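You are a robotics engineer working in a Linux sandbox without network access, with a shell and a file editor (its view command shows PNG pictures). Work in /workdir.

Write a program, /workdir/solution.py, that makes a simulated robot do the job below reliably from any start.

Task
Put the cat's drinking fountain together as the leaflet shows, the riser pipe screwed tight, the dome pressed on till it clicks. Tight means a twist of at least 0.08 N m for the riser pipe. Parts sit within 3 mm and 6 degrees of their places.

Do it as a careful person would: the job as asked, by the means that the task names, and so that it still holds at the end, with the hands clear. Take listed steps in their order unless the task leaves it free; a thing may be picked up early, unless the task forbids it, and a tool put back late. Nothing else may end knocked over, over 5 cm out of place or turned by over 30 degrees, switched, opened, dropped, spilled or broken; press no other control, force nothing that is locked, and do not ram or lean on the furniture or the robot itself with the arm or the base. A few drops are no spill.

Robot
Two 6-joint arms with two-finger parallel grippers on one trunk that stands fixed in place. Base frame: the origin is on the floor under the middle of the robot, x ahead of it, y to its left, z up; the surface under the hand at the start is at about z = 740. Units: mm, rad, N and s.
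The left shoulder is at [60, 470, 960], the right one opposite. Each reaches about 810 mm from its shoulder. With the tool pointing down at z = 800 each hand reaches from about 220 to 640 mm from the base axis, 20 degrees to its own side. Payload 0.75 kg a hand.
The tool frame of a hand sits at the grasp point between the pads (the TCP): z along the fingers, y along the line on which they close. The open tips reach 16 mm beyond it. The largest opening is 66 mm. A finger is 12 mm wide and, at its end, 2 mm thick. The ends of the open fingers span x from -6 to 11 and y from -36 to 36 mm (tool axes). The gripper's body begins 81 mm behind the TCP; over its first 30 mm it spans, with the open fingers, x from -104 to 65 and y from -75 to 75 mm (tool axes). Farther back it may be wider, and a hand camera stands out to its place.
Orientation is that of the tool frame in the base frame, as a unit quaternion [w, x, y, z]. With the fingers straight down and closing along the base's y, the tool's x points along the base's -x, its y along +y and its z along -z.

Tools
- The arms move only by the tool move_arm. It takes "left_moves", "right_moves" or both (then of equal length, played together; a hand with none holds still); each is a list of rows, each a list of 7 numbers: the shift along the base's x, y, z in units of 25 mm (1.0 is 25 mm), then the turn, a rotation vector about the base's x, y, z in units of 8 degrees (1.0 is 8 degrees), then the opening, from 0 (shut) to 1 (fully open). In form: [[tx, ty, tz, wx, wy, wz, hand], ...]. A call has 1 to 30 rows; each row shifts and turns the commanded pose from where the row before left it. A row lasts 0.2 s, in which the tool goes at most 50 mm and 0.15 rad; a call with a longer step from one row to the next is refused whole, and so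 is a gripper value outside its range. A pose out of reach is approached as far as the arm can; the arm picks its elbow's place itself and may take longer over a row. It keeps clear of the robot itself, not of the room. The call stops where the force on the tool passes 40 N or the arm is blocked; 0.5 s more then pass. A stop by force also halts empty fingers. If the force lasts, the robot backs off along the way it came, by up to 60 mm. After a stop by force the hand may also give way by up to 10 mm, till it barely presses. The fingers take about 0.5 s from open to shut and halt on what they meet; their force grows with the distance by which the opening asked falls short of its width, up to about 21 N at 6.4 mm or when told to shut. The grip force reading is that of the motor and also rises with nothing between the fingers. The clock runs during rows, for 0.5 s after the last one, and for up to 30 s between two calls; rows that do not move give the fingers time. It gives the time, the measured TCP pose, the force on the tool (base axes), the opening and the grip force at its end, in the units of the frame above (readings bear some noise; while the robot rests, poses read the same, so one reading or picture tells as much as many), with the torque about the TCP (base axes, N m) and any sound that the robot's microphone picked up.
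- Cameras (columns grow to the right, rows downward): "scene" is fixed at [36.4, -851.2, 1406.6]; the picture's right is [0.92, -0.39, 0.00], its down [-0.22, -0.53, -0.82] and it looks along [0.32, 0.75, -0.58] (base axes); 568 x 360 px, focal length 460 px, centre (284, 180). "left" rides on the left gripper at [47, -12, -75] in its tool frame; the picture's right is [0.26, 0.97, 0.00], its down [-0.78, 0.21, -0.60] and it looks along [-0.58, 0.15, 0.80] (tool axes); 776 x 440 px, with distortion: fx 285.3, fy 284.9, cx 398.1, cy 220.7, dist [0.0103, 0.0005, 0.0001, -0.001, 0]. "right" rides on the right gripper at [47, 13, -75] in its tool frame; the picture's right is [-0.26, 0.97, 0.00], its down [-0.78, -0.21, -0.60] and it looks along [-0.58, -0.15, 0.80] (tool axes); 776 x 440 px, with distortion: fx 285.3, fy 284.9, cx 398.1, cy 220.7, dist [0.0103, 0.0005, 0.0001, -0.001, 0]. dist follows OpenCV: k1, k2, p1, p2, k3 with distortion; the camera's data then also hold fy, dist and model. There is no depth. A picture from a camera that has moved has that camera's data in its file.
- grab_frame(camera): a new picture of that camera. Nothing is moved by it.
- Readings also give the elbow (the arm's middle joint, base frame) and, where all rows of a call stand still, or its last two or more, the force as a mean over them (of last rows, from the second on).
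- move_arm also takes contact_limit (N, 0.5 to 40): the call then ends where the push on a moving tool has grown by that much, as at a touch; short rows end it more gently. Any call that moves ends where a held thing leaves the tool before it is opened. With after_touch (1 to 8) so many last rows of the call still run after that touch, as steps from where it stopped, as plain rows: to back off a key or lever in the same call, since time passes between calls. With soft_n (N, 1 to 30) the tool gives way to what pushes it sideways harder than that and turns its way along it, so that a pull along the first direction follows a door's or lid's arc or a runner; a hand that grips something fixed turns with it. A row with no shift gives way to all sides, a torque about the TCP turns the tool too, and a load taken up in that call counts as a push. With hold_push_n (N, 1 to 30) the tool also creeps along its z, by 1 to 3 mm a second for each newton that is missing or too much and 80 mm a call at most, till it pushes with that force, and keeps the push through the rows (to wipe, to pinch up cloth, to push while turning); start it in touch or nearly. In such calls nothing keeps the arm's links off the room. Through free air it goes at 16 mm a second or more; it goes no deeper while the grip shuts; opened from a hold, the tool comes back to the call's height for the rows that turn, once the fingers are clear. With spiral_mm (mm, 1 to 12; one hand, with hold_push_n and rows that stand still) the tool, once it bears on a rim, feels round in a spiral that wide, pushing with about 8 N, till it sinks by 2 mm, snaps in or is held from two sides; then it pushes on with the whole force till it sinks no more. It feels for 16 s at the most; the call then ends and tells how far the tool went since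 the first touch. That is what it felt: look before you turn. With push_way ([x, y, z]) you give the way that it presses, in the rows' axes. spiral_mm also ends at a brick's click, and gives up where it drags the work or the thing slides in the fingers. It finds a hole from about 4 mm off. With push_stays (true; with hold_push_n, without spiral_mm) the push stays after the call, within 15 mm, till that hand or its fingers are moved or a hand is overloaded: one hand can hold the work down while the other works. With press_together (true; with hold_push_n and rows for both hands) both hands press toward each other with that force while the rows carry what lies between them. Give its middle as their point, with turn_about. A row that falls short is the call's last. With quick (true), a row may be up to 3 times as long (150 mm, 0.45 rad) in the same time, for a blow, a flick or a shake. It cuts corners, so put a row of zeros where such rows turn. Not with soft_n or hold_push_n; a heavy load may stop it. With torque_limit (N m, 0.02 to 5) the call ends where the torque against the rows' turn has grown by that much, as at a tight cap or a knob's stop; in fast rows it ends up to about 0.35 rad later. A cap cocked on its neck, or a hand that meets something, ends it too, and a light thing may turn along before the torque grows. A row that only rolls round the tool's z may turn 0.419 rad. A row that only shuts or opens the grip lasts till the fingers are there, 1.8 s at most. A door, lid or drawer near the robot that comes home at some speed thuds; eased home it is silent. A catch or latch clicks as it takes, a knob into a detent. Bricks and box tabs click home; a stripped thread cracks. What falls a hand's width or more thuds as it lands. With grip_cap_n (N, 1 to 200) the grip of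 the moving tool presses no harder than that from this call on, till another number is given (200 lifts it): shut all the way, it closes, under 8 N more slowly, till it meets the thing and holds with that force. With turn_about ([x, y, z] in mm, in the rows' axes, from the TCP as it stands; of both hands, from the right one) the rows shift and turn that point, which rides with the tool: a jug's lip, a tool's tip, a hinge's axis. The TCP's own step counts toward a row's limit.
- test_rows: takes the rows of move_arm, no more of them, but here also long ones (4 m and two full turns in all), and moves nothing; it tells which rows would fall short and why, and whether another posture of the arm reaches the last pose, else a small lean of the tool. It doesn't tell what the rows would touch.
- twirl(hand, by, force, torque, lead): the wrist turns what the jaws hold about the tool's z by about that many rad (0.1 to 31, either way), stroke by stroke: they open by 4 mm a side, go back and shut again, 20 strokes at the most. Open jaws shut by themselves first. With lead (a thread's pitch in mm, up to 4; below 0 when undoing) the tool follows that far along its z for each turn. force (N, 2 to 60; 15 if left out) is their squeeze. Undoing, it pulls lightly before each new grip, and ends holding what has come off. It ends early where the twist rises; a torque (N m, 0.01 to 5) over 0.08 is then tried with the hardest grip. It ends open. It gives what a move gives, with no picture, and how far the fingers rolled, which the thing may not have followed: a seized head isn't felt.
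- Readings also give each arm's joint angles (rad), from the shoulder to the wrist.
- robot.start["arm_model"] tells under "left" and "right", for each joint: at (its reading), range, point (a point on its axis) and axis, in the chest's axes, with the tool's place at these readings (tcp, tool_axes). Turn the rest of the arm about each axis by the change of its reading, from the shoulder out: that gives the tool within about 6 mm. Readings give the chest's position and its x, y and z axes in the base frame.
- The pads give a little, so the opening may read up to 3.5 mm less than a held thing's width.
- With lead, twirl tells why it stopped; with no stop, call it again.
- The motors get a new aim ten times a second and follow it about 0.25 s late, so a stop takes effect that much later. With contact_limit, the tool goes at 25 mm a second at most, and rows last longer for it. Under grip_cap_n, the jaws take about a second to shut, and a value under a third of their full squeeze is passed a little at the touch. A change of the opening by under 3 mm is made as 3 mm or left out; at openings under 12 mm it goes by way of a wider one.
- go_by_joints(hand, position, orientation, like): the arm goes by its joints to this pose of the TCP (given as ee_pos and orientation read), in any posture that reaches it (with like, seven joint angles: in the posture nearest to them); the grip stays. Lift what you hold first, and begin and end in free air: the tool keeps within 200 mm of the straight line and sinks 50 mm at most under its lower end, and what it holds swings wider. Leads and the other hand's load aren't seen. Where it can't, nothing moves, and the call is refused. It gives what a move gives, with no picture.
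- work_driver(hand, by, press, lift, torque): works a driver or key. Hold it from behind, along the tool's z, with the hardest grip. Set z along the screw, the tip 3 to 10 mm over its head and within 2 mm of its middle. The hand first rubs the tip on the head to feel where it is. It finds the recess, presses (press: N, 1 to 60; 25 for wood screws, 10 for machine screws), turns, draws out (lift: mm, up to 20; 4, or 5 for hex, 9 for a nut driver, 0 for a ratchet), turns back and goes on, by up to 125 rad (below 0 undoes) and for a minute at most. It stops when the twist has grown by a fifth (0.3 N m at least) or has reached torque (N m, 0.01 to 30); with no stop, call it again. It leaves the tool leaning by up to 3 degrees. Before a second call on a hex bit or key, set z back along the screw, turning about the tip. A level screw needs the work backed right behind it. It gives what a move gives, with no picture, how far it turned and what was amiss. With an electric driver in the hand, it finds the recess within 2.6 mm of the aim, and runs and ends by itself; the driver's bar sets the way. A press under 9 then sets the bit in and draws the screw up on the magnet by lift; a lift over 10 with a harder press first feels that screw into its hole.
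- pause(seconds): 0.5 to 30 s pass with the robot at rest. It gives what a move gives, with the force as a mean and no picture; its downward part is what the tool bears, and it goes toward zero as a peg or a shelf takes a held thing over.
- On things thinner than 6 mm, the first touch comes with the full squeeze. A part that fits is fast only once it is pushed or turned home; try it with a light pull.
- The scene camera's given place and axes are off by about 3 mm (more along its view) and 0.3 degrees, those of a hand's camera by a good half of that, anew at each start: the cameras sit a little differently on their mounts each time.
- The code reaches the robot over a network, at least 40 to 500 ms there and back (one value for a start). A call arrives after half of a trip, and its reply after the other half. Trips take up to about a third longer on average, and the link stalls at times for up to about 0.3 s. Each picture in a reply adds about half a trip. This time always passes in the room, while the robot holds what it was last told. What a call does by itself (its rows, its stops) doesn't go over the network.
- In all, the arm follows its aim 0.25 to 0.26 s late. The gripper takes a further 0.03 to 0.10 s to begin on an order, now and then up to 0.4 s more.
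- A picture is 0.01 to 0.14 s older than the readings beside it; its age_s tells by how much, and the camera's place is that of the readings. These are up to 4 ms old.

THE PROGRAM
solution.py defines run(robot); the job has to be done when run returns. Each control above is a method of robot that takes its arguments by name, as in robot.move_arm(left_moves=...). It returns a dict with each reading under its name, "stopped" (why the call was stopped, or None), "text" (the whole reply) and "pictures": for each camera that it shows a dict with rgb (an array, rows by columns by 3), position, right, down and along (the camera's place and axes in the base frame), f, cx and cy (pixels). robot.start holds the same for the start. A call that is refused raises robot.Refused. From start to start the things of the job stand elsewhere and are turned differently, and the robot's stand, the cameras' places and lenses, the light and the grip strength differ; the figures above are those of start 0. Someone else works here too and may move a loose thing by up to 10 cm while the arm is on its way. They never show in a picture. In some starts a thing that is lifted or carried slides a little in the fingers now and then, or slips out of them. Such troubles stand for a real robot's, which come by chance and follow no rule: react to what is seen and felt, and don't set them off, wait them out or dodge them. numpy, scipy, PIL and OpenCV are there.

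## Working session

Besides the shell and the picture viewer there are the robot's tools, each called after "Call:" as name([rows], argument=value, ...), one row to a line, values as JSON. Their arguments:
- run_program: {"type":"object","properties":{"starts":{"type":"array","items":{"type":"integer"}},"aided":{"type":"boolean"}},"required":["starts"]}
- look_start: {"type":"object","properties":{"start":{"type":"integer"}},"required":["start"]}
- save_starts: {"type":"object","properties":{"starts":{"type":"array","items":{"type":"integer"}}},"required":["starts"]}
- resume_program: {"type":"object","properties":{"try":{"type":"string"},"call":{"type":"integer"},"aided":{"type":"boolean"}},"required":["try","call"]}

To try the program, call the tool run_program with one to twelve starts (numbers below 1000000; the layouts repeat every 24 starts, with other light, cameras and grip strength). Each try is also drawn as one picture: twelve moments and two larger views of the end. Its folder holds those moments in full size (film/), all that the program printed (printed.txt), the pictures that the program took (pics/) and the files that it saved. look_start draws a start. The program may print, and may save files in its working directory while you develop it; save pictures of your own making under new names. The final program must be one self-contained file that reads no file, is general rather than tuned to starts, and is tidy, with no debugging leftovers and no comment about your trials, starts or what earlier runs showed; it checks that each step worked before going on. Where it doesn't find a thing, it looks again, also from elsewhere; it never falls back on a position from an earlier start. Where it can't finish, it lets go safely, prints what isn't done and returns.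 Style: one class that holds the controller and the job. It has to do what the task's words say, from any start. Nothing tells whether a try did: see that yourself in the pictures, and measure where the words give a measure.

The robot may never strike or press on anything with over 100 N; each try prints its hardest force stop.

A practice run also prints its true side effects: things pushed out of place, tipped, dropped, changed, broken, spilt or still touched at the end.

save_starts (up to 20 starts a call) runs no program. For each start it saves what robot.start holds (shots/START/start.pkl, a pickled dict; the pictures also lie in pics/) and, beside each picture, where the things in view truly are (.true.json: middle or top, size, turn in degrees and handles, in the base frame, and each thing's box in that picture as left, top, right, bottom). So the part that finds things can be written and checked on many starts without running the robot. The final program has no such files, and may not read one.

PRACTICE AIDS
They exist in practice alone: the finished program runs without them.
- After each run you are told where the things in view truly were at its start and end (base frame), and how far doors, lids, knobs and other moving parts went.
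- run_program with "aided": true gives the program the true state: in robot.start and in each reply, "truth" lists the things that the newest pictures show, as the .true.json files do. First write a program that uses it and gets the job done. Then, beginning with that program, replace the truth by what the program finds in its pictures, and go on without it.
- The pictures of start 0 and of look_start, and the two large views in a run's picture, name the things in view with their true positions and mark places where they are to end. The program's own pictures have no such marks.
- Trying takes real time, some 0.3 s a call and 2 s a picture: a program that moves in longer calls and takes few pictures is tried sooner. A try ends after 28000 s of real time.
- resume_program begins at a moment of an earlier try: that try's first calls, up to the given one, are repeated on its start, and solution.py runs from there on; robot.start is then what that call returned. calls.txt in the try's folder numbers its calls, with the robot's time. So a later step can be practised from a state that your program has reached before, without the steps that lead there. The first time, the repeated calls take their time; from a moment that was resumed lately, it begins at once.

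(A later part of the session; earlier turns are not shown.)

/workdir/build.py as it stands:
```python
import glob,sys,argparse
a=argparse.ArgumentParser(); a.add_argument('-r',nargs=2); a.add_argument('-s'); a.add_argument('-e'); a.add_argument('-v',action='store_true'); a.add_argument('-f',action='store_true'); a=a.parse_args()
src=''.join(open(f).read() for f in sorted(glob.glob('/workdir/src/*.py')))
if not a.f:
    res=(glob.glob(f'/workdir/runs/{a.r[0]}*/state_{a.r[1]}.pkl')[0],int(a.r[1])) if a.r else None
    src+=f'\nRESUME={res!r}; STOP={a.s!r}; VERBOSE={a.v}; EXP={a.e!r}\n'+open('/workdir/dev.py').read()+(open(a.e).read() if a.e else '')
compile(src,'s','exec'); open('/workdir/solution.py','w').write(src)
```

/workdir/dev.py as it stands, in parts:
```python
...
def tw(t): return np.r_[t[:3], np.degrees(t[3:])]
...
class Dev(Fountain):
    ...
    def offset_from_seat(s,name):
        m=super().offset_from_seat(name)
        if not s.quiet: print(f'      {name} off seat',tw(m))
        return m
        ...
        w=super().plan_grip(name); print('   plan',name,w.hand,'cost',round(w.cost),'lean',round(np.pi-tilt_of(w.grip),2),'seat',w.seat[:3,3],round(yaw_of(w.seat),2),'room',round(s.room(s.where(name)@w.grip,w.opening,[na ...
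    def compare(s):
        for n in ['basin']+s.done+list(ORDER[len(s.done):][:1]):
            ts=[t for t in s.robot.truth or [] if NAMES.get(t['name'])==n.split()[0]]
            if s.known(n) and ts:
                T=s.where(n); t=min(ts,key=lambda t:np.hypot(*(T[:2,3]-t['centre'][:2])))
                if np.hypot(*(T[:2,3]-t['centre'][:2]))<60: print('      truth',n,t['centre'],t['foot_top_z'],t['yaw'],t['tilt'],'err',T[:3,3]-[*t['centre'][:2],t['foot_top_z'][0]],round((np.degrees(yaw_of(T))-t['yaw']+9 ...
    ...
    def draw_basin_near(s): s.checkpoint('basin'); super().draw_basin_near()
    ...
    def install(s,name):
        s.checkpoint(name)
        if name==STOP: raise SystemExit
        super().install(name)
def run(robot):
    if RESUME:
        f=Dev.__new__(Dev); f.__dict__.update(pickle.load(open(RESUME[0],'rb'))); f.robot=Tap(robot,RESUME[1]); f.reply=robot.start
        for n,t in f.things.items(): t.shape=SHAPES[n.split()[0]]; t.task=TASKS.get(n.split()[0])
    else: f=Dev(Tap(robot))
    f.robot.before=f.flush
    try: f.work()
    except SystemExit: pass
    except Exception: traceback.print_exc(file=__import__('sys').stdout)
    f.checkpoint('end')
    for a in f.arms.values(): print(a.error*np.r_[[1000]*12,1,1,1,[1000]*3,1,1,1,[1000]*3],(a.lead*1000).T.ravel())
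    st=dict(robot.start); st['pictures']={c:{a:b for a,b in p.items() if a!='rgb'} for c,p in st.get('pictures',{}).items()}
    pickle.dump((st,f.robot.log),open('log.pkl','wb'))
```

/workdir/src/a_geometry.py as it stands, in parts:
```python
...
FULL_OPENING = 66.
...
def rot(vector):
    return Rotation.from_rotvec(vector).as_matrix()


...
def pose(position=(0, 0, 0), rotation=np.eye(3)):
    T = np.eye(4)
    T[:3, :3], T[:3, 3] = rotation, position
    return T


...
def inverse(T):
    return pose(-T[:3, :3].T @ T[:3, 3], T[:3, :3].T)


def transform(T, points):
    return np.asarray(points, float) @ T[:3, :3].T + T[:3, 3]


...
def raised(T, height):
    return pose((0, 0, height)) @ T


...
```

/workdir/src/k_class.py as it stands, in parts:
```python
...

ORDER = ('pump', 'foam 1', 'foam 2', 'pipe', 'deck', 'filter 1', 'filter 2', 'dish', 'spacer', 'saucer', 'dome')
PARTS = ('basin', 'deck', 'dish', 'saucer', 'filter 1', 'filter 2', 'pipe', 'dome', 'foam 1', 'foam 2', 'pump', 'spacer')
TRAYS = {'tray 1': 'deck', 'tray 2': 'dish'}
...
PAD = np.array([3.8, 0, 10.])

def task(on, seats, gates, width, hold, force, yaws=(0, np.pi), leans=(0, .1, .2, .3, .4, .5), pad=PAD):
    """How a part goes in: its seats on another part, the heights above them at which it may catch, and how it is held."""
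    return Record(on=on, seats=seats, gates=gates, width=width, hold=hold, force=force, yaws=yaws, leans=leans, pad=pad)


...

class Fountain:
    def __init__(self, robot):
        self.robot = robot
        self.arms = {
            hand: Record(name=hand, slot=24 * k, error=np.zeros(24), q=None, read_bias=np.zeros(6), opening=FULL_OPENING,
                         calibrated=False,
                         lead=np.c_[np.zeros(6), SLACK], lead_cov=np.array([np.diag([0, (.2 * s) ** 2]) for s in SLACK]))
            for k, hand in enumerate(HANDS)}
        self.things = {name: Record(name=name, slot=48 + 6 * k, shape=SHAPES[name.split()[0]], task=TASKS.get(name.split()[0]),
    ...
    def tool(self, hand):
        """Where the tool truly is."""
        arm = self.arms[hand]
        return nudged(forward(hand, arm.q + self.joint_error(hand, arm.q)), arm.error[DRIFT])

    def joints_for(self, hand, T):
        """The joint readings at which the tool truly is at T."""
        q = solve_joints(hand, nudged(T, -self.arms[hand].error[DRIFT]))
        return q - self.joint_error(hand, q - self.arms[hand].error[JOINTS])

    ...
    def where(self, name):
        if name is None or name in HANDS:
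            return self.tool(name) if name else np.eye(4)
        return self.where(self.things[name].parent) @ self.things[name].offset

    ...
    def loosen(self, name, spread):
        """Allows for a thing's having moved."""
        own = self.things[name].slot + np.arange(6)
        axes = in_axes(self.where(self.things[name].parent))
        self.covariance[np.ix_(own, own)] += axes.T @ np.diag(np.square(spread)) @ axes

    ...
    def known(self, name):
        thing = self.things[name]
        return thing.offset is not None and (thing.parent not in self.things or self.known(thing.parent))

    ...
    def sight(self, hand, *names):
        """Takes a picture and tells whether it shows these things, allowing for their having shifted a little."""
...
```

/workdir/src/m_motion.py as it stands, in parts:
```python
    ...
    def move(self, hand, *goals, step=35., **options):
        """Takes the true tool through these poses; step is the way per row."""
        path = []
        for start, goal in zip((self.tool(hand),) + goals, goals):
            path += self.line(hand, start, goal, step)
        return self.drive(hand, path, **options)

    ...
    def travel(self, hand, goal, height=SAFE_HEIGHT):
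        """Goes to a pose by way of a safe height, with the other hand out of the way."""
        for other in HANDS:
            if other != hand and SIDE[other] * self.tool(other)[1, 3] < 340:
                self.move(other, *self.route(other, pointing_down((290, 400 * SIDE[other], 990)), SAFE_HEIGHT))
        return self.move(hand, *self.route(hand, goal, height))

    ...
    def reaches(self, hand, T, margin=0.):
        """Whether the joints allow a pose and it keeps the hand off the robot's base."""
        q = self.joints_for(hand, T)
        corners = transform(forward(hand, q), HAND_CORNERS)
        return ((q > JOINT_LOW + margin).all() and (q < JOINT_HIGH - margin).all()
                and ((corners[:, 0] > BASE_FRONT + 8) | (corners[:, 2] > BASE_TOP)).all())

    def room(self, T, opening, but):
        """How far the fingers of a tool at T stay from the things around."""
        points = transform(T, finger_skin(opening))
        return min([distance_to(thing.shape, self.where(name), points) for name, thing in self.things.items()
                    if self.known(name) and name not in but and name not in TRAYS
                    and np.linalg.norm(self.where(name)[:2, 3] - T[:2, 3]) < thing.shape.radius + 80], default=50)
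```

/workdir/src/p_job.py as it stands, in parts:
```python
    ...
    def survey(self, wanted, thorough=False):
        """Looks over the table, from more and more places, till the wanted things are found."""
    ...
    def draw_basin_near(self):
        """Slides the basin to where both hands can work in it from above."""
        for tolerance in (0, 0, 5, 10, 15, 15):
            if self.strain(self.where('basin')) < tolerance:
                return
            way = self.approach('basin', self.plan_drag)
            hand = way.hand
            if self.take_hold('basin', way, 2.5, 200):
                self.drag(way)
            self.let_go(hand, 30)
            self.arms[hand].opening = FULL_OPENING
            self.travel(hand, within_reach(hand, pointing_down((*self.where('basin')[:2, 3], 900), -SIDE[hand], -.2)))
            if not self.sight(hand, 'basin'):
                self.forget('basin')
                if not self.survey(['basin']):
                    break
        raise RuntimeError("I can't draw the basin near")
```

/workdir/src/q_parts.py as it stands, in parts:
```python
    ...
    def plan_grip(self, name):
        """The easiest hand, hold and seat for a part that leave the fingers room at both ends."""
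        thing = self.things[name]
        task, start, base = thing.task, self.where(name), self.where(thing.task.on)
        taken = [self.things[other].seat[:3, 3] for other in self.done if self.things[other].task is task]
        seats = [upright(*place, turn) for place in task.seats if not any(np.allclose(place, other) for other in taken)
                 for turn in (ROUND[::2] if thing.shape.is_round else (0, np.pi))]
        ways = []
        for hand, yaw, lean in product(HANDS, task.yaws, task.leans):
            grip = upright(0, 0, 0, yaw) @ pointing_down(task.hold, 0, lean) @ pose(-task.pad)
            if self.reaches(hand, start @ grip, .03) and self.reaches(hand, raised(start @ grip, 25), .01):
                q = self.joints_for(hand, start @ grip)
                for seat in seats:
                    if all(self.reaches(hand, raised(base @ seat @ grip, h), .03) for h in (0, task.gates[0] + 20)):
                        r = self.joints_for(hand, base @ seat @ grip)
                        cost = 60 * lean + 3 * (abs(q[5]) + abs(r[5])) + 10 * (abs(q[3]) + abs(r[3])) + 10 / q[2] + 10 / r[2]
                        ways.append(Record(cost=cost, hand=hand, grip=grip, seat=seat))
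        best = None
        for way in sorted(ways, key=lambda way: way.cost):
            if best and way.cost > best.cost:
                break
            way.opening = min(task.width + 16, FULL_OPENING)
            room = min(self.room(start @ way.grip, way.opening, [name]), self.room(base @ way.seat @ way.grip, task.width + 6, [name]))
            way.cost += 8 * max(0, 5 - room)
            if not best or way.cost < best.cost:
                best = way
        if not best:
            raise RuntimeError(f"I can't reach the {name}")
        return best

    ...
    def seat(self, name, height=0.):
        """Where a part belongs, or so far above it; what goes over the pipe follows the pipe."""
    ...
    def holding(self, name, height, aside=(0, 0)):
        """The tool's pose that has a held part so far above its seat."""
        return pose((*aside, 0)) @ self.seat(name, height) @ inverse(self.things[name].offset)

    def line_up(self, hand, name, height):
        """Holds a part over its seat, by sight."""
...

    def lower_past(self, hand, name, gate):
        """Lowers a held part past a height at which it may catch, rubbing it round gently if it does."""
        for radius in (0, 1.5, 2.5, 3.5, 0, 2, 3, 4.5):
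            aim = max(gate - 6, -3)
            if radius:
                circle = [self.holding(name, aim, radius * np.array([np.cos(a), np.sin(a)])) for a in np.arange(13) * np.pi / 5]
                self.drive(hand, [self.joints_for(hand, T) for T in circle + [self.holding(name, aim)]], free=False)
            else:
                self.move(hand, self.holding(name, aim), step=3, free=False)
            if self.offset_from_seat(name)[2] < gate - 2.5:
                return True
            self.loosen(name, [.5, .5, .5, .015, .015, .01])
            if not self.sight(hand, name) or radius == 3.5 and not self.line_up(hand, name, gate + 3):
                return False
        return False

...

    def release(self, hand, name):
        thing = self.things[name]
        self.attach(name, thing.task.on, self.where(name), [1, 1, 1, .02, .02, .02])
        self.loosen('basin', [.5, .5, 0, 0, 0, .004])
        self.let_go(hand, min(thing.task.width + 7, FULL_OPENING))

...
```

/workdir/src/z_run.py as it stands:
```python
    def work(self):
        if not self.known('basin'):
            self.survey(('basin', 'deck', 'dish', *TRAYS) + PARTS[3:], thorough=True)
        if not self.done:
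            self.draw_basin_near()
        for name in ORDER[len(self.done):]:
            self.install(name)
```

Call:
resume_program(try="016_start0", call=46, aided=true)

```text
start 0: the program ran to its end; ended at 238 s after 52 calls; force stops 0; side effects: cf pump is still touched; picture: runs/017_start0/film.png
truly, at the start (base frame, mm): fountain basin middle [585.0, -87.0, 771.0], turned 80.0 degrees; water pump middle [485.0, 124.0, 764.0], turned -82.0 degrees; foam block middle [426.0, 218.0, 759.0], turned 63.0 degrees; foam block middle [417.0, 107.0, 759.0], turned -84.0 degrees; filter deck middle [603.0, 207.0, 752.0], turned -90.0 degrees; carbon filter middle [452.0, 300.0, 751.0], turned -93.0 degrees; carbon filter middle [273.0, 160.0, 747.0], turned 143.0 degrees; drinking dish middle [600.0, -373.0, 757.0], turned -90.0 degrees; spacer middle [325.0, -378.0, 751.0], turned 77.0 degrees; cascade saucer middle [448.0, -301.0, 753.0], turned -90.0 degrees; riser pipe middle [423.0, -395.0, 791.0], turned -90.0 degrees; bubbler dome middle [445.0, -465.0, 755.0], turned -90.0 degrees; dish tray middle [535.0, -373.0, 749.0], turned -90.0 degrees; filter tray middle [535.0, 207.0, 745.0], turned -90.0 degrees
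truly, at the end (base frame, mm): fountain basin middle [297.0, -35.0, 771.0], turned 78.0 degrees; water pump middle [297.0, -33.0, 785.0], turned 77.0 degrees; foam block middle [424.0, 216.0, 759.0], turned 63.0 degrees; filter deck middle [603.0, 207.0, 752.0], turned -90.0 degrees; carbon filter middle [452.0, 300.0, 751.0], turned -93.0 degrees; carbon filter middle [273.0, 160.0, 747.0], turned 143.0 degrees; drinking dish middle [600.0, -373.0, 757.0], turned -90.0 degrees; spacer middle [325.0, -378.0, 751.0], turned 77.0 degrees; cascade saucer middle [448.0, -301.0, 753.0], turned -90.0 degrees; riser pipe middle [423.0, -395.0, 791.0], turned -90.0 degrees; bubbler dome middle [445.0, -465.0, 755.0], turned -90.0 degrees; filter tray middle [535.0, 207.0, 745.0], turned -90.0 degrees; dish tray middle [535.0, -373.0, 749.0], turned -90.0 degrees
-1.9  0.5 -0.2  0.2  0.1] gap 35.4 F [6.1, -13.5, -3.3] t 131.7 
   [71] left saw basin:170/0.69 pump:108/0.62 S 2 cam [-0.  -0.   0.2  0.  -0.  -0. ]
      pump off seat [-1.6 -2.2 15.7 -0.2  0.2 -0. ]
   [72] left at [298.1 -37.6 793.4] miss [-0.6 -1.1  0.1 -0.1  0.  -0.1] gap 35.4 F [4.2, -11.6, -3.5] t 133.2 
   [73] left saw basin:173/0.71 pump:108/0.62 S 3 cam [-0.   0.1  0.2  0.  -0.  -0. ]
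      pump off seat [-0.7 -1.7 15.  -0.2 -0.1 -0.1]
   [77] move_arm None ['the left tool went since the first touch: [0.5, 2.7, -5.3]']
TRIAL (0, 0) [-1.5 -1.1 11.4 -0.1  0.2 -0.1] -> [ 0.2 -0.2  6.  -1.9 -0.9  0.9] 17.3 [10.4, -15.9, 3.5]
   [82] move_arm None ['the left tool went since the first touch: [1.1, 1.4, -2.1]']
TRIAL (2, 0) [1.5 2.1 5.9 0.4 0.1 0.1] -> [1.8 4.  1.7 1.5 1.  1.8] 17.3 [-12.7, 20.2, 11.0]
   [87] move_arm None ['the left tool went since the first touch: [4.1, -1.7, -4.6]']
TRIAL (0, 2) [-1.3  0.2 12.7  0.   0.1  0. ] -> [ 3.2 -1.6  8.1 -0.4 -1.3  2.5] 17.1 [6.8, -7.9, 9.0]
   [92] move_arm stopped in row 3 (left hand): it sank and bears again, or is held from two sides; the commanded pose is now the measured one ['the left tool went since the first touch: [6.1, 0.4, -10.1]', 'stopped in row 3 (left hand): it sank and bears again, or is held from two sides; the commanded pose is now the measured one']
TRIAL (-2, 0) [-4.5 -1.1 10.1  0.1  0.  -0.6] -> [ 3.1 -5.4 -0.6 -1.6  0.1 -0.5] 16.7 [-3.7, 8.9, -0.4]
   [97] move_arm stopped in row 3 (left hand): it sank and bears again, or is held from two sides; the commanded pose is now the measured one ['the left tool went since the first touch: [1.9, -2.9, -9.5]', 'stopped in row 3 (left hand): it sank and bears again, or is held from two sides; the commanded pose is now the measured one']
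TRIAL (0, -2) [-1.   1.7  8.9  1.   0.3  0.4] -> [ 1.6 -3.2 -0.7  0.3  0.3  0.2] 7.3 [-4.2, 10.8, 0.2]
      truth basin [297.0, -35.0, 771.0] [740.0, 802.0] 78.0 0 err [ 2.5  1.8 -0.1] 0.2
      truth pump [294.0, -29.0, 783.0] [762.0, 805.0] 77.0 3 err [ 6.3 -5.7 -0.2] 1.3
=== end at call 98, t 238.0
[ 27.3  -2.1  -2.9 -61.6  -0.5 -24.7   0.    0.3  -0.7  -2.    3.7   0.   -0.1   2.3  -1.3   1.9   1.3  -1.9  -1.1   1.1   0.2   0.5   0.3   0.4] [ 0.   0.   0.   0.   0.   0.   3.1 14.7  7.5  1.2  1.7  3.8]
[ -4.  -12.8  13.2  17.4 -39.9 -55.2   0.    0.6   2.    2.5  -5.5   0.   -1.1   0.5   0.4  -0.6  -1.   -0.   -0.   -0.    0.    0.    0.    0. ] [ 0.   0.   0.   0.   0.   0.   3.7 12.6 11.4  1.2  4.8  5.5]
```

```bash
cd /workdir; grep "===" runs/017_start0/printed.txt; cat > e1.py <<'E'
def experiment(s,hand,name):
    gate=10
    s.travel(hand, s.holding(name, gate + 20)); s.loosen(name, [.5, .5, .5, .01, .01, .01]); s.sight(hand,name)
    s.quiet=True
    for off in ((0,0),(1.5,0),(0,1.5),(-1.5,0),(0,-1.5),(1.5,1.5),(-1.5,-1.5),(0,0)):
        def P(sg,h,inset,tilt):
            d=np.array([*sg,0])/np.hypot(*sg); c=np.array([22*sg[0],18*sg[1],0])
            return pose((*off,0))@s.seat(name,h)@pose(c-inset*d,rot(tilt*np.cross((0,0,1),d)))@pose(-c)@inverse(s.things[name].offset)
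        sg=max([(1,1),(1,-1),(-1,1),(-1,-1)],key=lambda sg:s.joints_for(hand,P(sg,gate,0,.2))[2])
        d=s.seat(name)[:3,:3]@np.array([*sg,0])/np.hypot(*sg); c=np.array([22*sg[0],18*sg[1],0])
        def corner(): return transform(inverse(s.seat(name))@s.where(name),c)-c
        t=s.reply['clock']
        s.move(hand,P(sg,gate+7,4,.2),step=8); s.loosen(name,[.5,.5,.5,.015,.015,.015]); s.loosen('basin',[.5,.5,0,0,0,.005]); ok=s.sight(hand,name); print('TRIAL',off,sg,ok,corner())
        s.move(hand,P(sg,gate-3.5,4,.2),step=3,free=False); print('  dip',corner(),s.reply[hand+'_contact_force'])
        s.move(hand,P(sg,gate-3.5,0,.2),step=2,free=False,push=2*d); print('  slide',corner(),s.reply[hand+'_contact_force'])
        s.move(hand,P(sg,gate-4,0,0),step=5,free=False,push=2*d); print('  right',corner(),tw(s.offset_from_seat(name)),s.reply[hand+'_contact_force'])
        s.move(hand,P(sg,-3,0,0),step=3,free=False); print('  down',tw(s.offset_from_seat(name)),s.reply[hand+'_contact_force'],s.reply['clock']-t)
        s.loosen(name,[.5,.5,.5,.015,.015,.015]); s.loosen('basin',[.5,.5,0,0,0,.005]); s.sight(hand,name); print('  seen',tw(s.offset_from_seat(name))); s.compare()
        s.move(hand,raised(s.tool(hand),22),step=5,free=False)
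    raise SystemExit
E
python build.py -r 017 63 -e e1.py
```

```text
=== basin at call 46, t 87.3
=== pump at call 46, t 87.3
=== put pump at call 62, t 116.7
=== end at call 98, t 238.0Traceback (most recent call last):
  File "/workdir/build.py", line 5, in <module>
    res=(glob.glob(f'/workdir/runs/{a.r[0]}*/state_{a.r[1]}.pkl')[0],int(a.r[1])) if a.r else None
         ~~~~~~~~~~~~~~~~~~~~~~~~~~~~~~~~~~~~~~~~~~~~~~~~~~~~~~~~^^^
IndexError: list index out of range
```

```bash
cd /workdir; python build.py -r 017 62 -e e1.py; head -5 runs/017_start0/calls.txt; sed -n '60,64p' runs/017_start0/calls.txt | cut -c1-150
```

```text
1 2.4 s move_arm
2 4.8 s move_arm
3 4.8 s grab_frame
4 9.7 s move_arm
5 9.7 s grab_frame
60 114.9 s move_arm
61 116.7 s move_arm
62 116.7 s grab_frame
63 123.6 s move_arm
64 126.4 s move_arm
```

Call:
resume_program(try="017_start0", call=62, aided=true)

```text
start 0: the program ran to its end; ended at 281 s after 94 calls; force stops 0; side effects: cf pump is still touched; picture: runs/018_start0/film.png
truly, at the start (base frame, mm): fountain basin middle [585.0, -87.0, 771.0], turned 80.0 degrees; water pump middle [485.0, 124.0, 764.0], turned -82.0 degrees; foam block middle [426.0, 218.0, 759.0], turned 63.0 degrees; foam block middle [417.0, 107.0, 759.0], turned -84.0 degrees; filter deck middle [603.0, 207.0, 752.0], turned -90.0 degrees; carbon filter middle [452.0, 300.0, 751.0], turned -93.0 degrees; carbon filter middle [273.0, 160.0, 747.0], turned 143.0 degrees; drinking dish middle [600.0, -373.0, 757.0], turned -90.0 degrees; spacer middle [325.0, -378.0, 751.0], turned 77.0 degrees; cascade saucer middle [448.0, -301.0, 753.0], turned -90.0 degrees; riser pipe middle [423.0, -395.0, 791.0], turned -90.0 degrees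; bubbler dome middle [445.0, -465.0, 755.0], turned -90.0 degrees; dish tray middle [535.0, -373.0, 749.0], turned -90.0 degrees; filter tray middle [535.0, 207.0, 745.0], turned -90.0 degrees
truly, at the end (base frame, mm): fountain basin middle [292.0, -33.0, 771.0], turned 77.0 degrees; water pump middle [293.0, -34.0, 790.0], turned 77.0 degrees; foam block middle [424.0, 216.0, 759.0], turned 63.0 degrees; foam block middle [417.0, 107.0, 759.0], turned -84.0 degrees; filter deck middle [603.0, 207.0, 752.0], turned -90.0 degrees; carbon filter middle [452.0, 300.0, 751.0], turned -93.0 degrees; carbon filter middle [273.0, 160.0, 747.0], turned 143.0 degrees; drinking dish middle [600.0, -373.0, 757.0], turned -90.0 degrees; spacer middle [325.0, -378.0, 751.0], turned 77.0 degrees; cascade saucer middle [448.0, -301.0, 753.0], turned -90.0 degrees; riser pipe middle [423.0, -395.0, 791.0], turned -90.0 degrees; bubbler dome middle [445.0, -465.0, 755.0], turned -90.0 degrees; filter tray middle [535.0, 207.0, 745.0], turned -90.0 degrees; dish tray middle [535.0, -373.0, 749.0], turned -90.0 degrees
0.3]
  slide [-0.6 -0.7  6.7] [6.7, -11.7, -4.8]
  right [ 0.4 -0.2  6.6] [0.5 0.4 6.4 0.3 0.3 0.4] [-4.0, 9.4, 1.3]
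  down [ 1.2 -0.6  0.8  0.  -0.   0.2] [-0.9, 1.5, 7.3] 10.599999999999994
  seen [ 1.8 -0.2  1.5  0.1 -0.9  0.3]
      truth basin [292.0, -33.0, 771.0] [740.0, 802.0] 77.0 0 err [ 5.3 -0.4 -0.1] 0.2
      truth pump [293.0, -33.0, 767.0] [746.0, 788.0] 77.0 1 err [ 6.1 -0.7  1.4] 0.5
TRIAL (1.5, 1.5) (1, 1) True [-3.1 -4.6 18.4]
  dip [-2.  -4.4  8.2] [2.0, -1.2, 1.8]
  slide [-0.2 -0.4  8.2] [6.2, -13.6, -5.5]
  right [ 0.6 -0.6  7.2] [ 0.7  0.5  7.5 -0.3 -0.3 -0.1] [-4.2, 7.9, 1.2]
  down [ 1.3 -0.5  2.1 -0.4 -0.2  0. ] [-3.8, 4.7, 3.3] 10.799999999999983
  seen [ 1.3  0.1  3.  -0.4 -0.2  0.1]
      truth basin [292.0, -33.0, 771.0] [740.0, 802.0] 77.0 0 err [ 5.1 -0.6 -0.1] 0.1
      truth pump [293.0, -33.0, 768.0] [747.0, 790.0] 76.0 2 err [ 5.5 -0.5  1.9] 1.2
TRIAL (-1.5, -1.5) (1, 1) True [-7.3 -1.1 17.8]
  dip [-4.7 -1.3  7.9] [0.3, -1.1, 1.5]
  slide [-0.1 -0.5  8. ] [5.2, -10.8, -4.6]
  right [ 0.2 -0.3  7.2] [0.5 0.2 7.1 0.1 0.1 0.2] [-3.3, 8.8, 1.1]
  down [ 1.2 -0.6  1.2 -0.1 -0.1  0.2] [-0.4, 4.5, 5.7] 10.299999999999955
  seen [ 1.6 -0.2  1.6 -0.1 -0.6  0.2]
      truth basin [292.0, -33.0, 771.0] [740.0, 802.0] 77.0 0 err [ 5.2 -0.5 -0.1] 0.1
      truth pump [293.0, -33.0, 767.0] [746.0, 788.0] 76.0 1 err [ 5.8 -0.7  1.5] 1.3
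TRIAL (0, 0) (1, 1) True [-3.6 -2.6 18.1]
  dip [-3.3 -1.8  7.4] [-0.5, 0.6, 1.8]
  slide [-0.3 -0.9  7.3] [5.5, -12.6, -3.8]
  right [ 0.6 -0.5  6.7] [ 0.8  0.6  6.7 -0.2  0.1  0.3] [-3.0, 7.4, -0.9]
  down [ 1.3 -0.6  1.  -0.3 -0.   0.3] [-0.8, 3.0, 5.6] 10.300000000000011
  seen [ 1.5 -0.2  1.7 -0.3 -0.2  0.3]
      truth basin [292.0, -33.0, 771.0] [740.0, 802.0] 77.0 0 err [ 5.1 -0.5 -0.1] 0.0
      truth pump [293.0, -33.0, 767.0] [746.0, 789.0] 77.0 2 err [ 5.6 -0.7  1.6] 0.4
      truth basin [292.0, -33.0, 771.0] [740.0, 802.0] 77.0 0 err [ 5.1 -0.5 -0.1] 0.0
      truth pump [293.0, -33.0, 767.0] [746.0, 789.0] 77.0 2 err [ 5.9 -1.6 23.8] 0.4
=== end at call 156, t 281.5
[ 28.3  -3.7  -1.7 -60.5   0.2 -23.4   0.    0.4  -0.6   2.5  -1.7   0.   -0.2   2.4  -1.2   2.3   1.5  -1.6   0.    0.    0.4   0.6  -0.5   0.1] [  1.5 -13.3   8.5  -1.5  -5.3   6.8   3.6  14.1   8.6   1.1   2.1   2.7]
[ -3.4 -10.3   8.3  19.  -36.3 -54.    0.    0.5   0.9   3.2  -0.    0.   -1.1   0.5   0.3  -0.3  -0.6   0.1   0.   -0.    0.    0.    0.    0. ] [ 1.9  0.  -1.1 -2.8 -1.8 -2.8  3.3 14.9  6.8  2.3  2.1  5.3]
```

```bash
cd /workdir; cat runs/018_start0/printed.txt | cut -c1-200
```

```text
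=== basin at call 62, t 116.7
   [63] left at [288.6 400.3 991.3] miss [-0.7  0.5  1.   0.3 -0.3 -0.1] gap 35.4 F [5.2, -2.6, 0.5] t 122.1 
   [64] right at [367.9 -64.8 847.8] miss [-0.6 -2.3 -1.2  0.1  0.  -1. ] gap 65.8 F [1.1, 2.4, 3.4] t 126.4 
   [65] right saw basin:206/0.88 foam 1:24/0.83 foam 2:25/0.96 S 4 cam [ 0.1 -0.   0.4  0.   0.1 -0.1]
   [66] right at [368.2 -64.7 816.6] miss [-0.5 -2.2 -1.3 -0.3  0.4 -0.6] gap 36.0 F [0.7, 2.0, 2.2] t 128.4 
   [67] right saw basin:209/0.88 foam 2:24/1.00 S 3 cam [-0.3 -0.1  0.  -0.1  0.1  0. ]
   [68] right at [369.3 -64.1 802.7] miss [ 0.7 -1.7 -1.2 -0.2  0.  -0.1] gap 36.0 F [1.4, 0.2, 2.2] t 130.4 
   [69] right at [369.5 -63.6 803.6] miss [ 0.9 -1.2 -0.4 -0.2  0.1 -0.1] gap 36.0 F [-0.2, -1.9, -2.1] t 131.7 
   [70] right grip 0 gap 3.8 21.1
   [71] right at [366.7 -64.8 803.9] miss [ 3.1 -3.   0.1 -0.   0.  -0.3] gap 3.8 F [9.0, 4.5, -0.6] t 133.8 
   [72] right grip 30 gap 29.9 0.1
   [73] right at [367.1 -63.2 848.2] miss [ 0.4  1.4 -0.6 -0.2  0.4  0. ] gap 29.9 F [-1.1, 0.9, -4.0] t 137.2 
   [74] right at [300.5 -33.5 900.1] miss [ 2.2 -0.9  0.2  0.1 -0.  -0.1] gap 65.8 F [1.7, 1.4, 1.7] t 140.8 
   [75] right saw basin:324/0.95 deck:186/0.90 filter 2:71/1.00 foam 1:23/1.00 foam 2:27/1.00 S 6 cam [0.4 0.1 0.7 0.  0.1 0. ]
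   [77] right at [365.7 -72.  848.2] miss [ 0.4 -0.7 -0.2 -0.4 -0.3 -0.4] gap 65.8 F [0.9, 2.0, 2.1] t 149.6 
   [78] right saw basin:301/0.75 S 1 cam [ 0.1  0.1  0.3  0.1  0.1 -0. ]
   [79] right at [364.7 -72.8 817.3] miss [-0.4 -1.2 -0.7 -0.2 -0.2 -0.1] gap 36.0 F [-0.8, -0.5, 1.9] t 151.8 
   [80] right saw basin:280/0.70 S 1 cam [ 0.1  0.  -0.1  0.   0.1 -0. ]
   [81] right at [364.3 -73.1 803. ] miss [-1.  -1.4 -1.  -0.5  0.4 -0.3] gap 36.0 F [-5.5, -6.7, 1.7] t 153.7 
   [82] right at [364.5 -72.4 804.6] miss [-0.8 -0.7  0.5 -0.3  0.3  0. ] gap 36.0 F [1.0, 2.5, -4.4] t 155.1 
   [83] right grip 0 gap 3.8 21.4
   [84] right at [364.8 -72.7 804.7] miss [ 3.4 -3.   0.1 -0.  -0.3 -0.4] gap 3.8 F [8.9, 1.8, -1.1] t 157.4 
   [85] right grip 30 gap 29.9 0.0
   [86] right at [364.  -71.1 851.5] miss [ 0.3  1.6  1.6  0.4 -0.1  0.1] gap 29.9 F [1.0, 0.7, -3.5] t 161.2 
   [88] right at [299.3 -32.6 900.5] miss [ 0.3 -0.   0.5  0.5  0.2  0.1] gap 65.8 F [0.1, 0.8, 2.4] t 168.9 
   [89] right saw basin:325/0.95 deck:201/0.91 filter 2:71/1.00 foam 1:23/1.00 foam 2:27/1.00 S 4 cam [ 0.3 -0.1  0.5 -0.   0.   0. ]
      truth basin [292.0, -33.0, 771.0] [740.0, 802.0] 77.0 0 err [ 5.2  0.7 -0. ] 0.4
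      truth pump [282.0, 401.0, 972.0] [952.0, 993.0] 180.0 1 err [0.6 0.2 5.8] 0.2
=== pump at call 89, t 168.9
      truth basin [292.0, -33.0, 771.0] [740.0, 802.0] 77.0 0 err [ 5.2  0.7 -0. ] 0.4
      truth pump [282.0, 401.0, 972.0] [952.0, 993.0] 180.0 1 err [0.6 0.2 5.8] 0.2
=== put pump at call 89, t 168.9
   [90] right at [ 289.7 -400.2  992.5] miss [-0.1 -0.2  2.8  0.3 -0.6  0.2] gap 65.8 F [4.1, 2.4, 0.6] t 173.5 
   [91] left at [296.  -35.  809.6] miss [-0.2  1.3  1.2  0.  -0.1  0.3] gap 35.4 F [0.2, -2.1, 2.0] t 178.7 
   [92] left saw basin:179/0.85 S 13 cam [-1.1  1.1  1.4  0.1  0.1  0.1]
   [92] left saw pump:107/0.53 S 9 cam [ 0. -0.  0. -0.  0. -0.]
TRIAL (0, 0) (1, 1) True [-4.8 -1.9 16. ]
  dip [-3.5 -3.1  7.9] [0.8, -3.1, 7.3]
  slide [ 1.8 -0.4  5.1] [5.4, -11.7, -3.4]
  right [ 2.1 -0.1  5.8] [ 0.7  2.1  5.7 -0.   0.2  0.3] [-3.1, 8.4, -0.1]
  down [1.2 1.5 2.8 0.  0.2 0.4] [-4.0, 7.4, 7.1] 10.900000000000006
  seen [ 1.1  0.   2.3 -1.2  0.7 -0. ]
      truth basin [292.0, -33.0, 771.0] [740.0, 802.0] 77.0 0 err [ 5.1 -0.3 -0.1] 0.3
      truth pump [293.0, -33.0, 768.0] [746.0, 789.0] 76.0 2 err [ 5.2 -0.3  2.3] 1.3
TRIAL (1.5, 0) (1, 1) True [-3.3 -4.7 17.1]
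  dip [-3.6 -4.1  6.2] [1.4, -1.7, 1.9]
  slide [ 0.2 -0.1  5.5] [5.4, -12.2, -5.7]
  right [0.6 0.5 5.2] [-0.3  0.7  5.   0.3  0.3 -0. ] [-4.2, 10.0, 0.9]
  down [-0.1  0.6  0.6  0.3  0.4  0.1] [-2.7, 3.8, 7.7] 10.099999999999994
  seen [ 0.6  0.1  1.5 -0.9 -0.4  0.3]
      truth basin [292.0, -33.0, 771.0] [740.0, 802.0] 77.0 0 err [ 5.3 -0.6 -0.1] 0.2
      truth pump [292.0, -33.0, 767.0] [746.0, 788.0] 77.0 1 err [ 5.9 -0.5  1.4] 0.5
TRIAL (0, 1.5) (1, 1) True [-2.1 -2.  17. ]
  dip [-1.6 -1.9  5.6] [0.1, -1.1, 0.6]
  slide [-0.4 -0.3  6.7] [6.7, -14.6, -6.3]
  right [ 0.5 -0.5  7.2] [ 0.6  0.4  7.4 -0.4 -0.   0. ] [-2.7, 6.9, 1.2]
  down [ 0.8 -0.5  1.  -0.6 -0.1  0.1] [-4.2, 8.9, 4.8] 10.400000000000006
  seen [ 1.4 -0.2  1.6 -0.5 -0.7  0.1]
      truth basin [292.0, -33.0, 771.0] [740.0, 802.0] 77.0 0 err [ 5.2 -0.4 -0.1] 0.2
      truth pump [293.0, -33.0, 767.0] [746.0, 788.0] 76.0 1 err [ 5.7 -0.6  1.5] 1.3
TRIAL (-1.5, 0) (1, 1) True [-4.3 -1.2 16.2]
  dip [-3.3 -1.1  7.1] [0.8, -2.7, 1.3]
  slide [ 0.1 -1.   7.2] [7.2, -13.5, -5.7]
  right [ 0.6 -0.3  7.7] [ 0.6  0.6  8.  -0.6 -0.3  0.3] [-3.6, 7.3, 0.6]
  down [ 0.6 -0.2  0.7 -0.2 -0.2  0.2] [-3.6, 10.4, 4.5] 10.199999999999989
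  seen [ 1.2 -0.1  1.5 -0.  -0.9  0.3]
      truth basin [292.0, -33.0, 771.0] [740.0, 802.0] 77.0 0 err [ 5.3 -0.5 -0.1] 0.2
      truth pump [292.0, -33.0, 767.0] [746.0, 788.0] 77.0 1 err [ 6.5 -0.6  1.4] 0.5
TRIAL (0, -1.5) (1, 1) True [-6.1 -4.  16.7]
  dip [-6.  -3.3  6.8] [1.2, -1.2, 0.3]
  slide [-0.6 -0.7  6.7] [6.7, -11.7, -4.8]
  right [ 0.4 -0.2  6.6] [0.5 0.4 6.4 0.3 0.3 0.4] [-4.0, 9.4, 1.3]
  down [ 1.2 -0.6  0.8  0.  -0.   0.2] [-0.9, 1.5, 7.3] 10.599999999999994
  seen [ 1.8 -0.2  1.5  0.1 -0.9  0.3]
      truth basin [292.0, -33.0, 771.0] [740.0, 802.0] 77.0 0 err [ 5.3 -0.4 -0.1] 0.2
      truth pump [293.0, -33.0, 767.0] [746.0, 788.0] 77.0 1 err [ 6.1 -0.7  1.4] 0.5
TRIAL (1.5, 1.5) (1, 1) True [-3.1 -4.6 18.4]
  dip [-2.  -4.4  8.2] [2.0, -1.2, 1.8]
  slide [-0.2 -0.4  8.2] [6.2, -13.6, -5.5]
  right [ 0.6 -0.6  7.2] [ 0.7  0.5  7.5 -0.3 -0.3 -0.1] [-4.2, 7.9, 1.2]
  down [ 1.3 -0.5  2.1 -0.4 -0.2  0. ] [-3.8, 4.7, 3.3] 10.799999999999983
  seen [ 1.3  0.1  3.  -0.4 -0.2  0.1]
      truth basin [292.0, -33.0, 771.0] [740.0, 802.0] 77.0 0 err [ 5.1 -0.6 -0.1] 0.1
      truth pump [293.0, -33.0, 768.0] [747.0, 790.0] 76.0 2 err [ 5.5 -0.5  1.9] 1.2
TRIAL (-1.5, -1.5) (1, 1) True [-7.3 -1.1 17.8]
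  dip [-4.7 -1.3  7.9] [0.3, -1.1, 1.5]
  slide [-0.1 -0.5  8. ] [5.2, -10.8, -4.6]
  right [ 0.2 -0.3  7.2] [0.5 0.2 7.1 0.1 0.1 0.2] [-3.3, 8.8, 1.1]
  down [ 1.2 -0.6  1.2 -0.1 -0.1  0.2] [-0.4, 4.5, 5.7] 10.299999999999955
  seen [ 1.6 -0.2  1.6 -0.1 -0.6  0.2]
      truth basin [292.0, -33.0, 771.0] [740.0, 802.0] 77.0 0 err [ 5.2 -0.5 -0.1] 0.1
      truth pump [293.0, -33.0, 767.0] [746.0, 788.0] 76.0 1 err [ 5.8 -0.7  1.5] 1.3
TRIAL (0, 0) (1, 1) True [-3.6 -2.6 18.1]
  dip [-3.3 -1.8  7.4] [-0.5, 0.6, 1.8]
  slide [-0.3 -0.9  7.3] [5.5, -12.6, -3.8]
  right [ 0.6 -0.5  6.7] [ 0.8  0.6  6.7 -0.2  0.1  0.3] [-3.0, 7.4, -0.9]
  down [ 1.3 -0.6  1.  -0.3 -0.   0.3] [-0.8, 3.0, 5.6] 10.300000000000011
  seen [ 1.5 -0.2  1.7 -0.3 -0.2  0.3]
      truth basin [292.0, -33.0, 771.0] [740.0, 802.0] 77.0 0 err [ 5.1 -0.5 -0.1] 0.0
      truth pump [293.0, -33.0, 767.0] [746.0, 789.0] 77.0 2 err [ 5.6 -0.7  1.6] 0.4
      truth basin [292.0, -33.0, 771.0] [740.0, 802.0] 77.0 0 err [ 5.1 -0.5 -0.1] 0.0
      truth pump [293.0, -33.0, 767.0] [746.0, 789.0] 77.0 2 err [ 5.9 -1.6 23.8] 0.4
=== end at call 156, t 281.5
[ 28.3  -3.7  -1.7 -60.5   0.2 -23.4   0.    0.4  -0.6   2.5  -1.7   0.   -0.2   2.4  -1.2   2.3   1.5  -1.6   0.    0.    0.4   0.6  -0.5   0.1] [  1.5 -13.3   8.5  -1.5  -5.3   6.8   3.6  14.1   8.6
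[ -3.4 -10.3   8.3  19.  -36.3 -54.    0.    0.5   0.9   3.2  -0.    0.   -1.1   0.5   0.3  -0.3  -0.6   0.1   0.   -0.    0.    0.    0.    0. ] [ 1.9  0.  -1.1 -2.8 -1.8 -2.8  3.3 14.9  6.8  2.3  2.
```

```bash
cd /workdir
python - <<'E'
p='src/k_class.py'; s=open(p).read()
a=s.index("def task("); b=s.index("class Fountain")
s=s[:a]+'''def pocket(height, length, width):
    """A close fit round a part's foot, met at that height above the seat."""
    size = np.array([length, width])
    return Record(height=height, corner=size / 2, tilt=np.minimum(5.5 / size, .2), inset=2.8, dip=3.8)


def peg(height, radius):
    """A close fit in a part's bore."""
    return Record(height=height, corner=np.full(2, .7 * radius), tilt=np.full(2, .085), inset=-1.1, dip=2.5)


def wide(height):
    """A fit that is met by sight alone."""
    return Record(height=height, inset=0)


def task(on, seats, gates, width, hold, force, yaws=(0, np.pi), leans=(0, .1, .2, .3, .4, .5), pad=PAD):
    """How a part goes in: its seats on another part, the fits on its way down, and how it is held."""
    return Record(on=on, seats=seats, gates=gates, width=width, hold=hold, force=force, yaws=yaws, leans=leans, pad=pad)


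ROUND = np.arange(24) * np.pi / 12
TASKS = {
    'pump': task('basin', [(0, 0, 6)], [pocket(10, 44, 36)], 36, (0, 0, 22), 200),
    'foam': task('basin', [(34.55, 0, 6), (-34.55, 0, 6)], [pocket(10, 16, 34)], 34, (0, 0, 21), 5),
    'pipe': task('pump', [(0, 0, 32.4)], [wide(9)], 16, (0, 0, 72), 200, ROUND, (0,), np.array([0, 0, 10.])),
    'deck': task('basin', [(0, 0, 40)], [wide(93), peg(82, 8.5), wide(22)], 30, (0, 0, 13), 200, ROUND),
    'filter': task('deck', [(55, 0, 4.6), (-55, 0, 4.6)], [pocket(4.2, 45, 90)], 45, (-20, 0, 10), 12,
                   (np.pi / 2, -np.pi / 2), (.26, .35, .45)),
    'dish': task('basin', [(0, 0, 57)], [wide(76), peg(65, 8.4), wide(5)], 29.4, (0, 0, 19), 200, ROUND),
    'spacer': task('dish', [(0, 0, 26)], [wide(50), peg(39, 8.4)], 26.8, (0, 0, 13), 15, ROUND),
    'saucer': task('spacer', [(0, 0, 22)], [wide(28), peg(17, 8.4)], 26.8, (0, 0, 14), 15, ROUND),
    'dome': task('pipe', [(0, 0, 87)], [wide(8)], 39.6, (0, 0, 9), 200, ROUND),
}


'''+s[b:]
s=s.replace("ORDER = ('pump',","ORDER = ('basin', 'pump',")
open(p,'w').write(s)

p='src/q_parts.py'; s=open(p).read()
s=s.replace("task.gates[0] + 20)):","task.gates[0].height + 20)):")
a=s.index("    def lower_past("); b=s.index("    def release(")
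s=s[:a]+'''    def tipped(self, name, gate, side, height, inset=0., share=1.):
        """The tool's pose that has a held part's corner on that side lowest, so far above its place and inward of it."""
        corner = np.r_[side * gate.corner, 0]
        turn = share * np.r_[(side * gate.tilt)[::-1] * [-1, 1], 0]
        T = self.seat(name, height) @ pose(corner - inset * np.r_[side, 0], rot(turn)) @ pose(-corner)
        return T @ inverse(self.things[name].offset)

    def tuck(self, hand, name, gate, attempt):
        """Dips one corner of a held part into a close fit, slides it up to the side and rights it."""
        def ease(side):
            T = self.tipped(name, gate, side, gate.height, gate.inset)
            return (min(self.room(T, self.arms[hand].gap, [name]), 3) + 10 * self.reaches(hand, T, .03)
                    + self.joints_for(hand, T)[2] + .2 * (thing.seat[:2, 3] @ thing.seat[:2, :2] @ side))

        thing = self.things[name]
        side = sorted(map(np.array, product((1, -1), repeat=2)), key=ease)[-1 - attempt % 2]
        push = 1.4 * np.sign(gate.inset) * self.seat(name)[:3, :2] @ side
        low = gate.height - gate.dip
        self.move(hand, self.tipped(name, gate, side, gate.height + 6, gate.inset), step=8)
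        if not self.still_held(hand, name):
            return
        self.move(hand, self.tipped(name, gate, side, low, gate.inset), step=3, free=False)
        self.move(hand, self.tipped(name, gate, side, low), step=2, free=False, push=push)
        self.move(hand, self.tipped(name, gate, side, low - .5, 0, 0), step=5, free=False, push=push)

    def still_held(self, hand, name):
        self.loosen(name, [.4, .4, .4, .01, .01, .01])
        self.loosen('basin', [.3, .3, 0, 0, 0, .003])
        return self.arms[hand].gap > self.things[name].task.width - 8 and self.sight(hand, name)

    def lower_past(self, hand, name, gate):
        """Gets a held part past a height at which it may catch."""
        for attempt in range(5):
            if gate.inset:
                self.tuck(hand, name, gate, attempt)
            else:
                self.line_up(hand, name, gate.height + 5)
            self.move(hand, self.holding(name, max(gate.height - 8, -3)), step=3, free=False)
            if not self.still_held(hand, name):
                return False
            if self.offset_from_seat(name)[2] < gate.height - 2.5:
                return True
            self.move(hand, raised(self.tool(hand), 6), step=3, free=False)
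        return False

    def put(self, hand, name):
        """Carries a held part over and lowers it onto its seat."""
        gates = self.things[name].task.gates
        self.travel(hand, self.holding(name, gates[0].height + 20))
        if not self.still_held(hand, name) or not all(self.lower_past(hand, name, gate) for gate in gates):
            return False
        self.move(hand, self.holding(name, -3), step=4, free=False)
        return True

'''+s[b:]
a=s.index("    def work(")
s=s[:a] if a>0 and False else s
open(p,'w').write(s)
print(open('src/z_run.py').read())
E
```

```text
Traceback (most recent call last):
  File "<stdin>", line 101, in <module>
ValueError: substring not found
```

```bash
cd /workdir; python - <<'E'
p='src/q_parts.py'; s=open(p).read()
s=s.replace("task.gates[0] + 20)):","task.gates[0].height + 20)):")
a=s.index("    def lower_past("); b=s.index("    def release(")
s=s[:a]+'''    def tipped(self, name, gate, side, height, inset=0., share=1.):
        """The tool's pose that has a held part's corner on that side lowest, so far above its place and inward of it."""
        corner = np.r_[side * gate.corner, 0]
        turn = share * np.r_[(side * gate.tilt)[::-1] * [-1, 1], 0]
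        T = self.seat(name, height) @ pose(corner - inset * np.r_[side, 0], rot(turn)) @ pose(-corner)
        return T @ inverse(self.things[name].offset)

    def tuck(self, hand, name, gate, attempt):
        """Dips one corner of a held part into a close fit, slides it up to the side and rights it."""
        def ease(side):
            T = self.tipped(name, gate, side, gate.height, gate.inset)
            return (min(self.room(T, self.arms[hand].gap, [name]), 3) + 10 * self.reaches(hand, T, .03)
                    + self.joints_for(hand, T)[2] + .2 * (seat[:2, 3] @ seat[:2, :2] @ side))

        seat = self.things[name].seat
        side = sorted(map(np.array, product((1, -1), repeat=2)), key=ease)[-1 - attempt % 2]
        push = 1.4 * np.sign(gate.inset) * self.seat(name)[:3, :2] @ side
        low = gate.height - gate.dip
        self.move(hand, self.tipped(name, gate, side, gate.height + 6, gate.inset), step=8)
        if self.still_held(hand, name):
            self.move(hand, self.tipped(name, gate, side, low, gate.inset), step=3, free=False)
            self.move(hand, self.tipped(name, gate, side, low), step=2, free=False, push=push)
            self.move(hand, self.tipped(name, gate, side, low - .5, 0, 0), step=5, free=False, push=push)

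    def still_held(self, hand, name):
        self.loosen(name, [.4, .4, .4, .01, .01, .01])
        self.loosen('basin', [.3, .3, 0, 0, 0, .003])
        return self.arms[hand].gap > self.things[name].task.width - 8 and self.sight(hand, name)

    def lower_past(self, hand, name, gate):
        """Gets a held part past a height at which it may catch."""
        for attempt in range(5):
            if gate.inset:
                self.tuck(hand, name, gate, attempt)
            else:
                self.line_up(hand, name, gate.height + 5)
            self.move(hand, self.holding(name, max(gate.height - 8, -3)), step=3, free=False)
            if not self.still_held(hand, name):
                return False
            if self.offset_from_seat(name)[2] < gate.height - 2.5:
                return True
            self.move(hand, raised(self.tool(hand), 6), step=3, free=False)
        return False

    def put(self, hand, name):
        """Carries a held part over and lowers it onto its seat."""
        gates = self.things[name].task.gates
        self.travel(hand, self.holding(name, gates[0].height + 20))
        if not self.still_held(hand, name) or not all(self.lower_past(hand, name, gate) for gate in gates):
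            return False
        self.move(hand, self.holding(name, -3), step=4, free=False)
        return True

'''+s[b:]
s=s.replace("""            way.opening = min(task.width + 16, FULL_OPENING)
            room = min(self.room(start @ way.grip, way.opening, [name]), self.room(base @ way.seat @ way.grip, task.width + 6, [name]))
            way.cost += 8 * max(0, 5 - room)
""","""            room = self.room(start @ way.grip, task.width + 8, [name])
            way.opening = task.width + np.clip(2 * room, 8, 16)
            way.cost += 8 * max(0, 5 - min(room, self.room(base @ way.seat @ way.grip, task.width + 6, [name])))
""")
s=s.replace("for other in self.done if self.things[other].task is task]","for other in self.done if self.things[other].task is task]")
open(p,'w').write(s)
open('src/z_run.py','w').write('''
    def work(self):
        if not self.done:
            if not self.known('basin'):
                self.survey(('basin', 'deck', 'dish', *TRAYS) + PARTS[3:], thorough=True)
            self.draw_basin_near()
            self.done.append('basin')
        for name in ORDER[len(self.done):]:
            self.install(name)
''')
p='src/p_job.py'; s=open(p).read()
s=s.replace("for tolerance in (0, 0, 5, 10, 15, 15):","for tolerance in (0, 5, 8, 12, 15, 15):")
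open(p,'w').write(s)
p='dev.py'; s=open(p).read()
s=s.replace("for n in ['basin']+s.done+list(ORDER[len(s.done):][:1]):","for n in ORDER[:len(s.done)+1]:")
s=s.replace("        for n,t in f.things.items(): t.shape","        if f.known('pump') and f.things['pump'].parent and not f.done: f.done=['basin']\n        for n,t in f.things.items(): t.shape")
s=s.replace("    def compare(s):","""    def tuck(s,hand,name,gate,attempt): print('    tuck',name,gate.height,attempt); return super().tuck(hand,name,gate,attempt)
    def compare(s):""")
open(p,'w').write(s)
E
python build.py -r 017 62 -s "put pipe"
```

```text
(no output)
```

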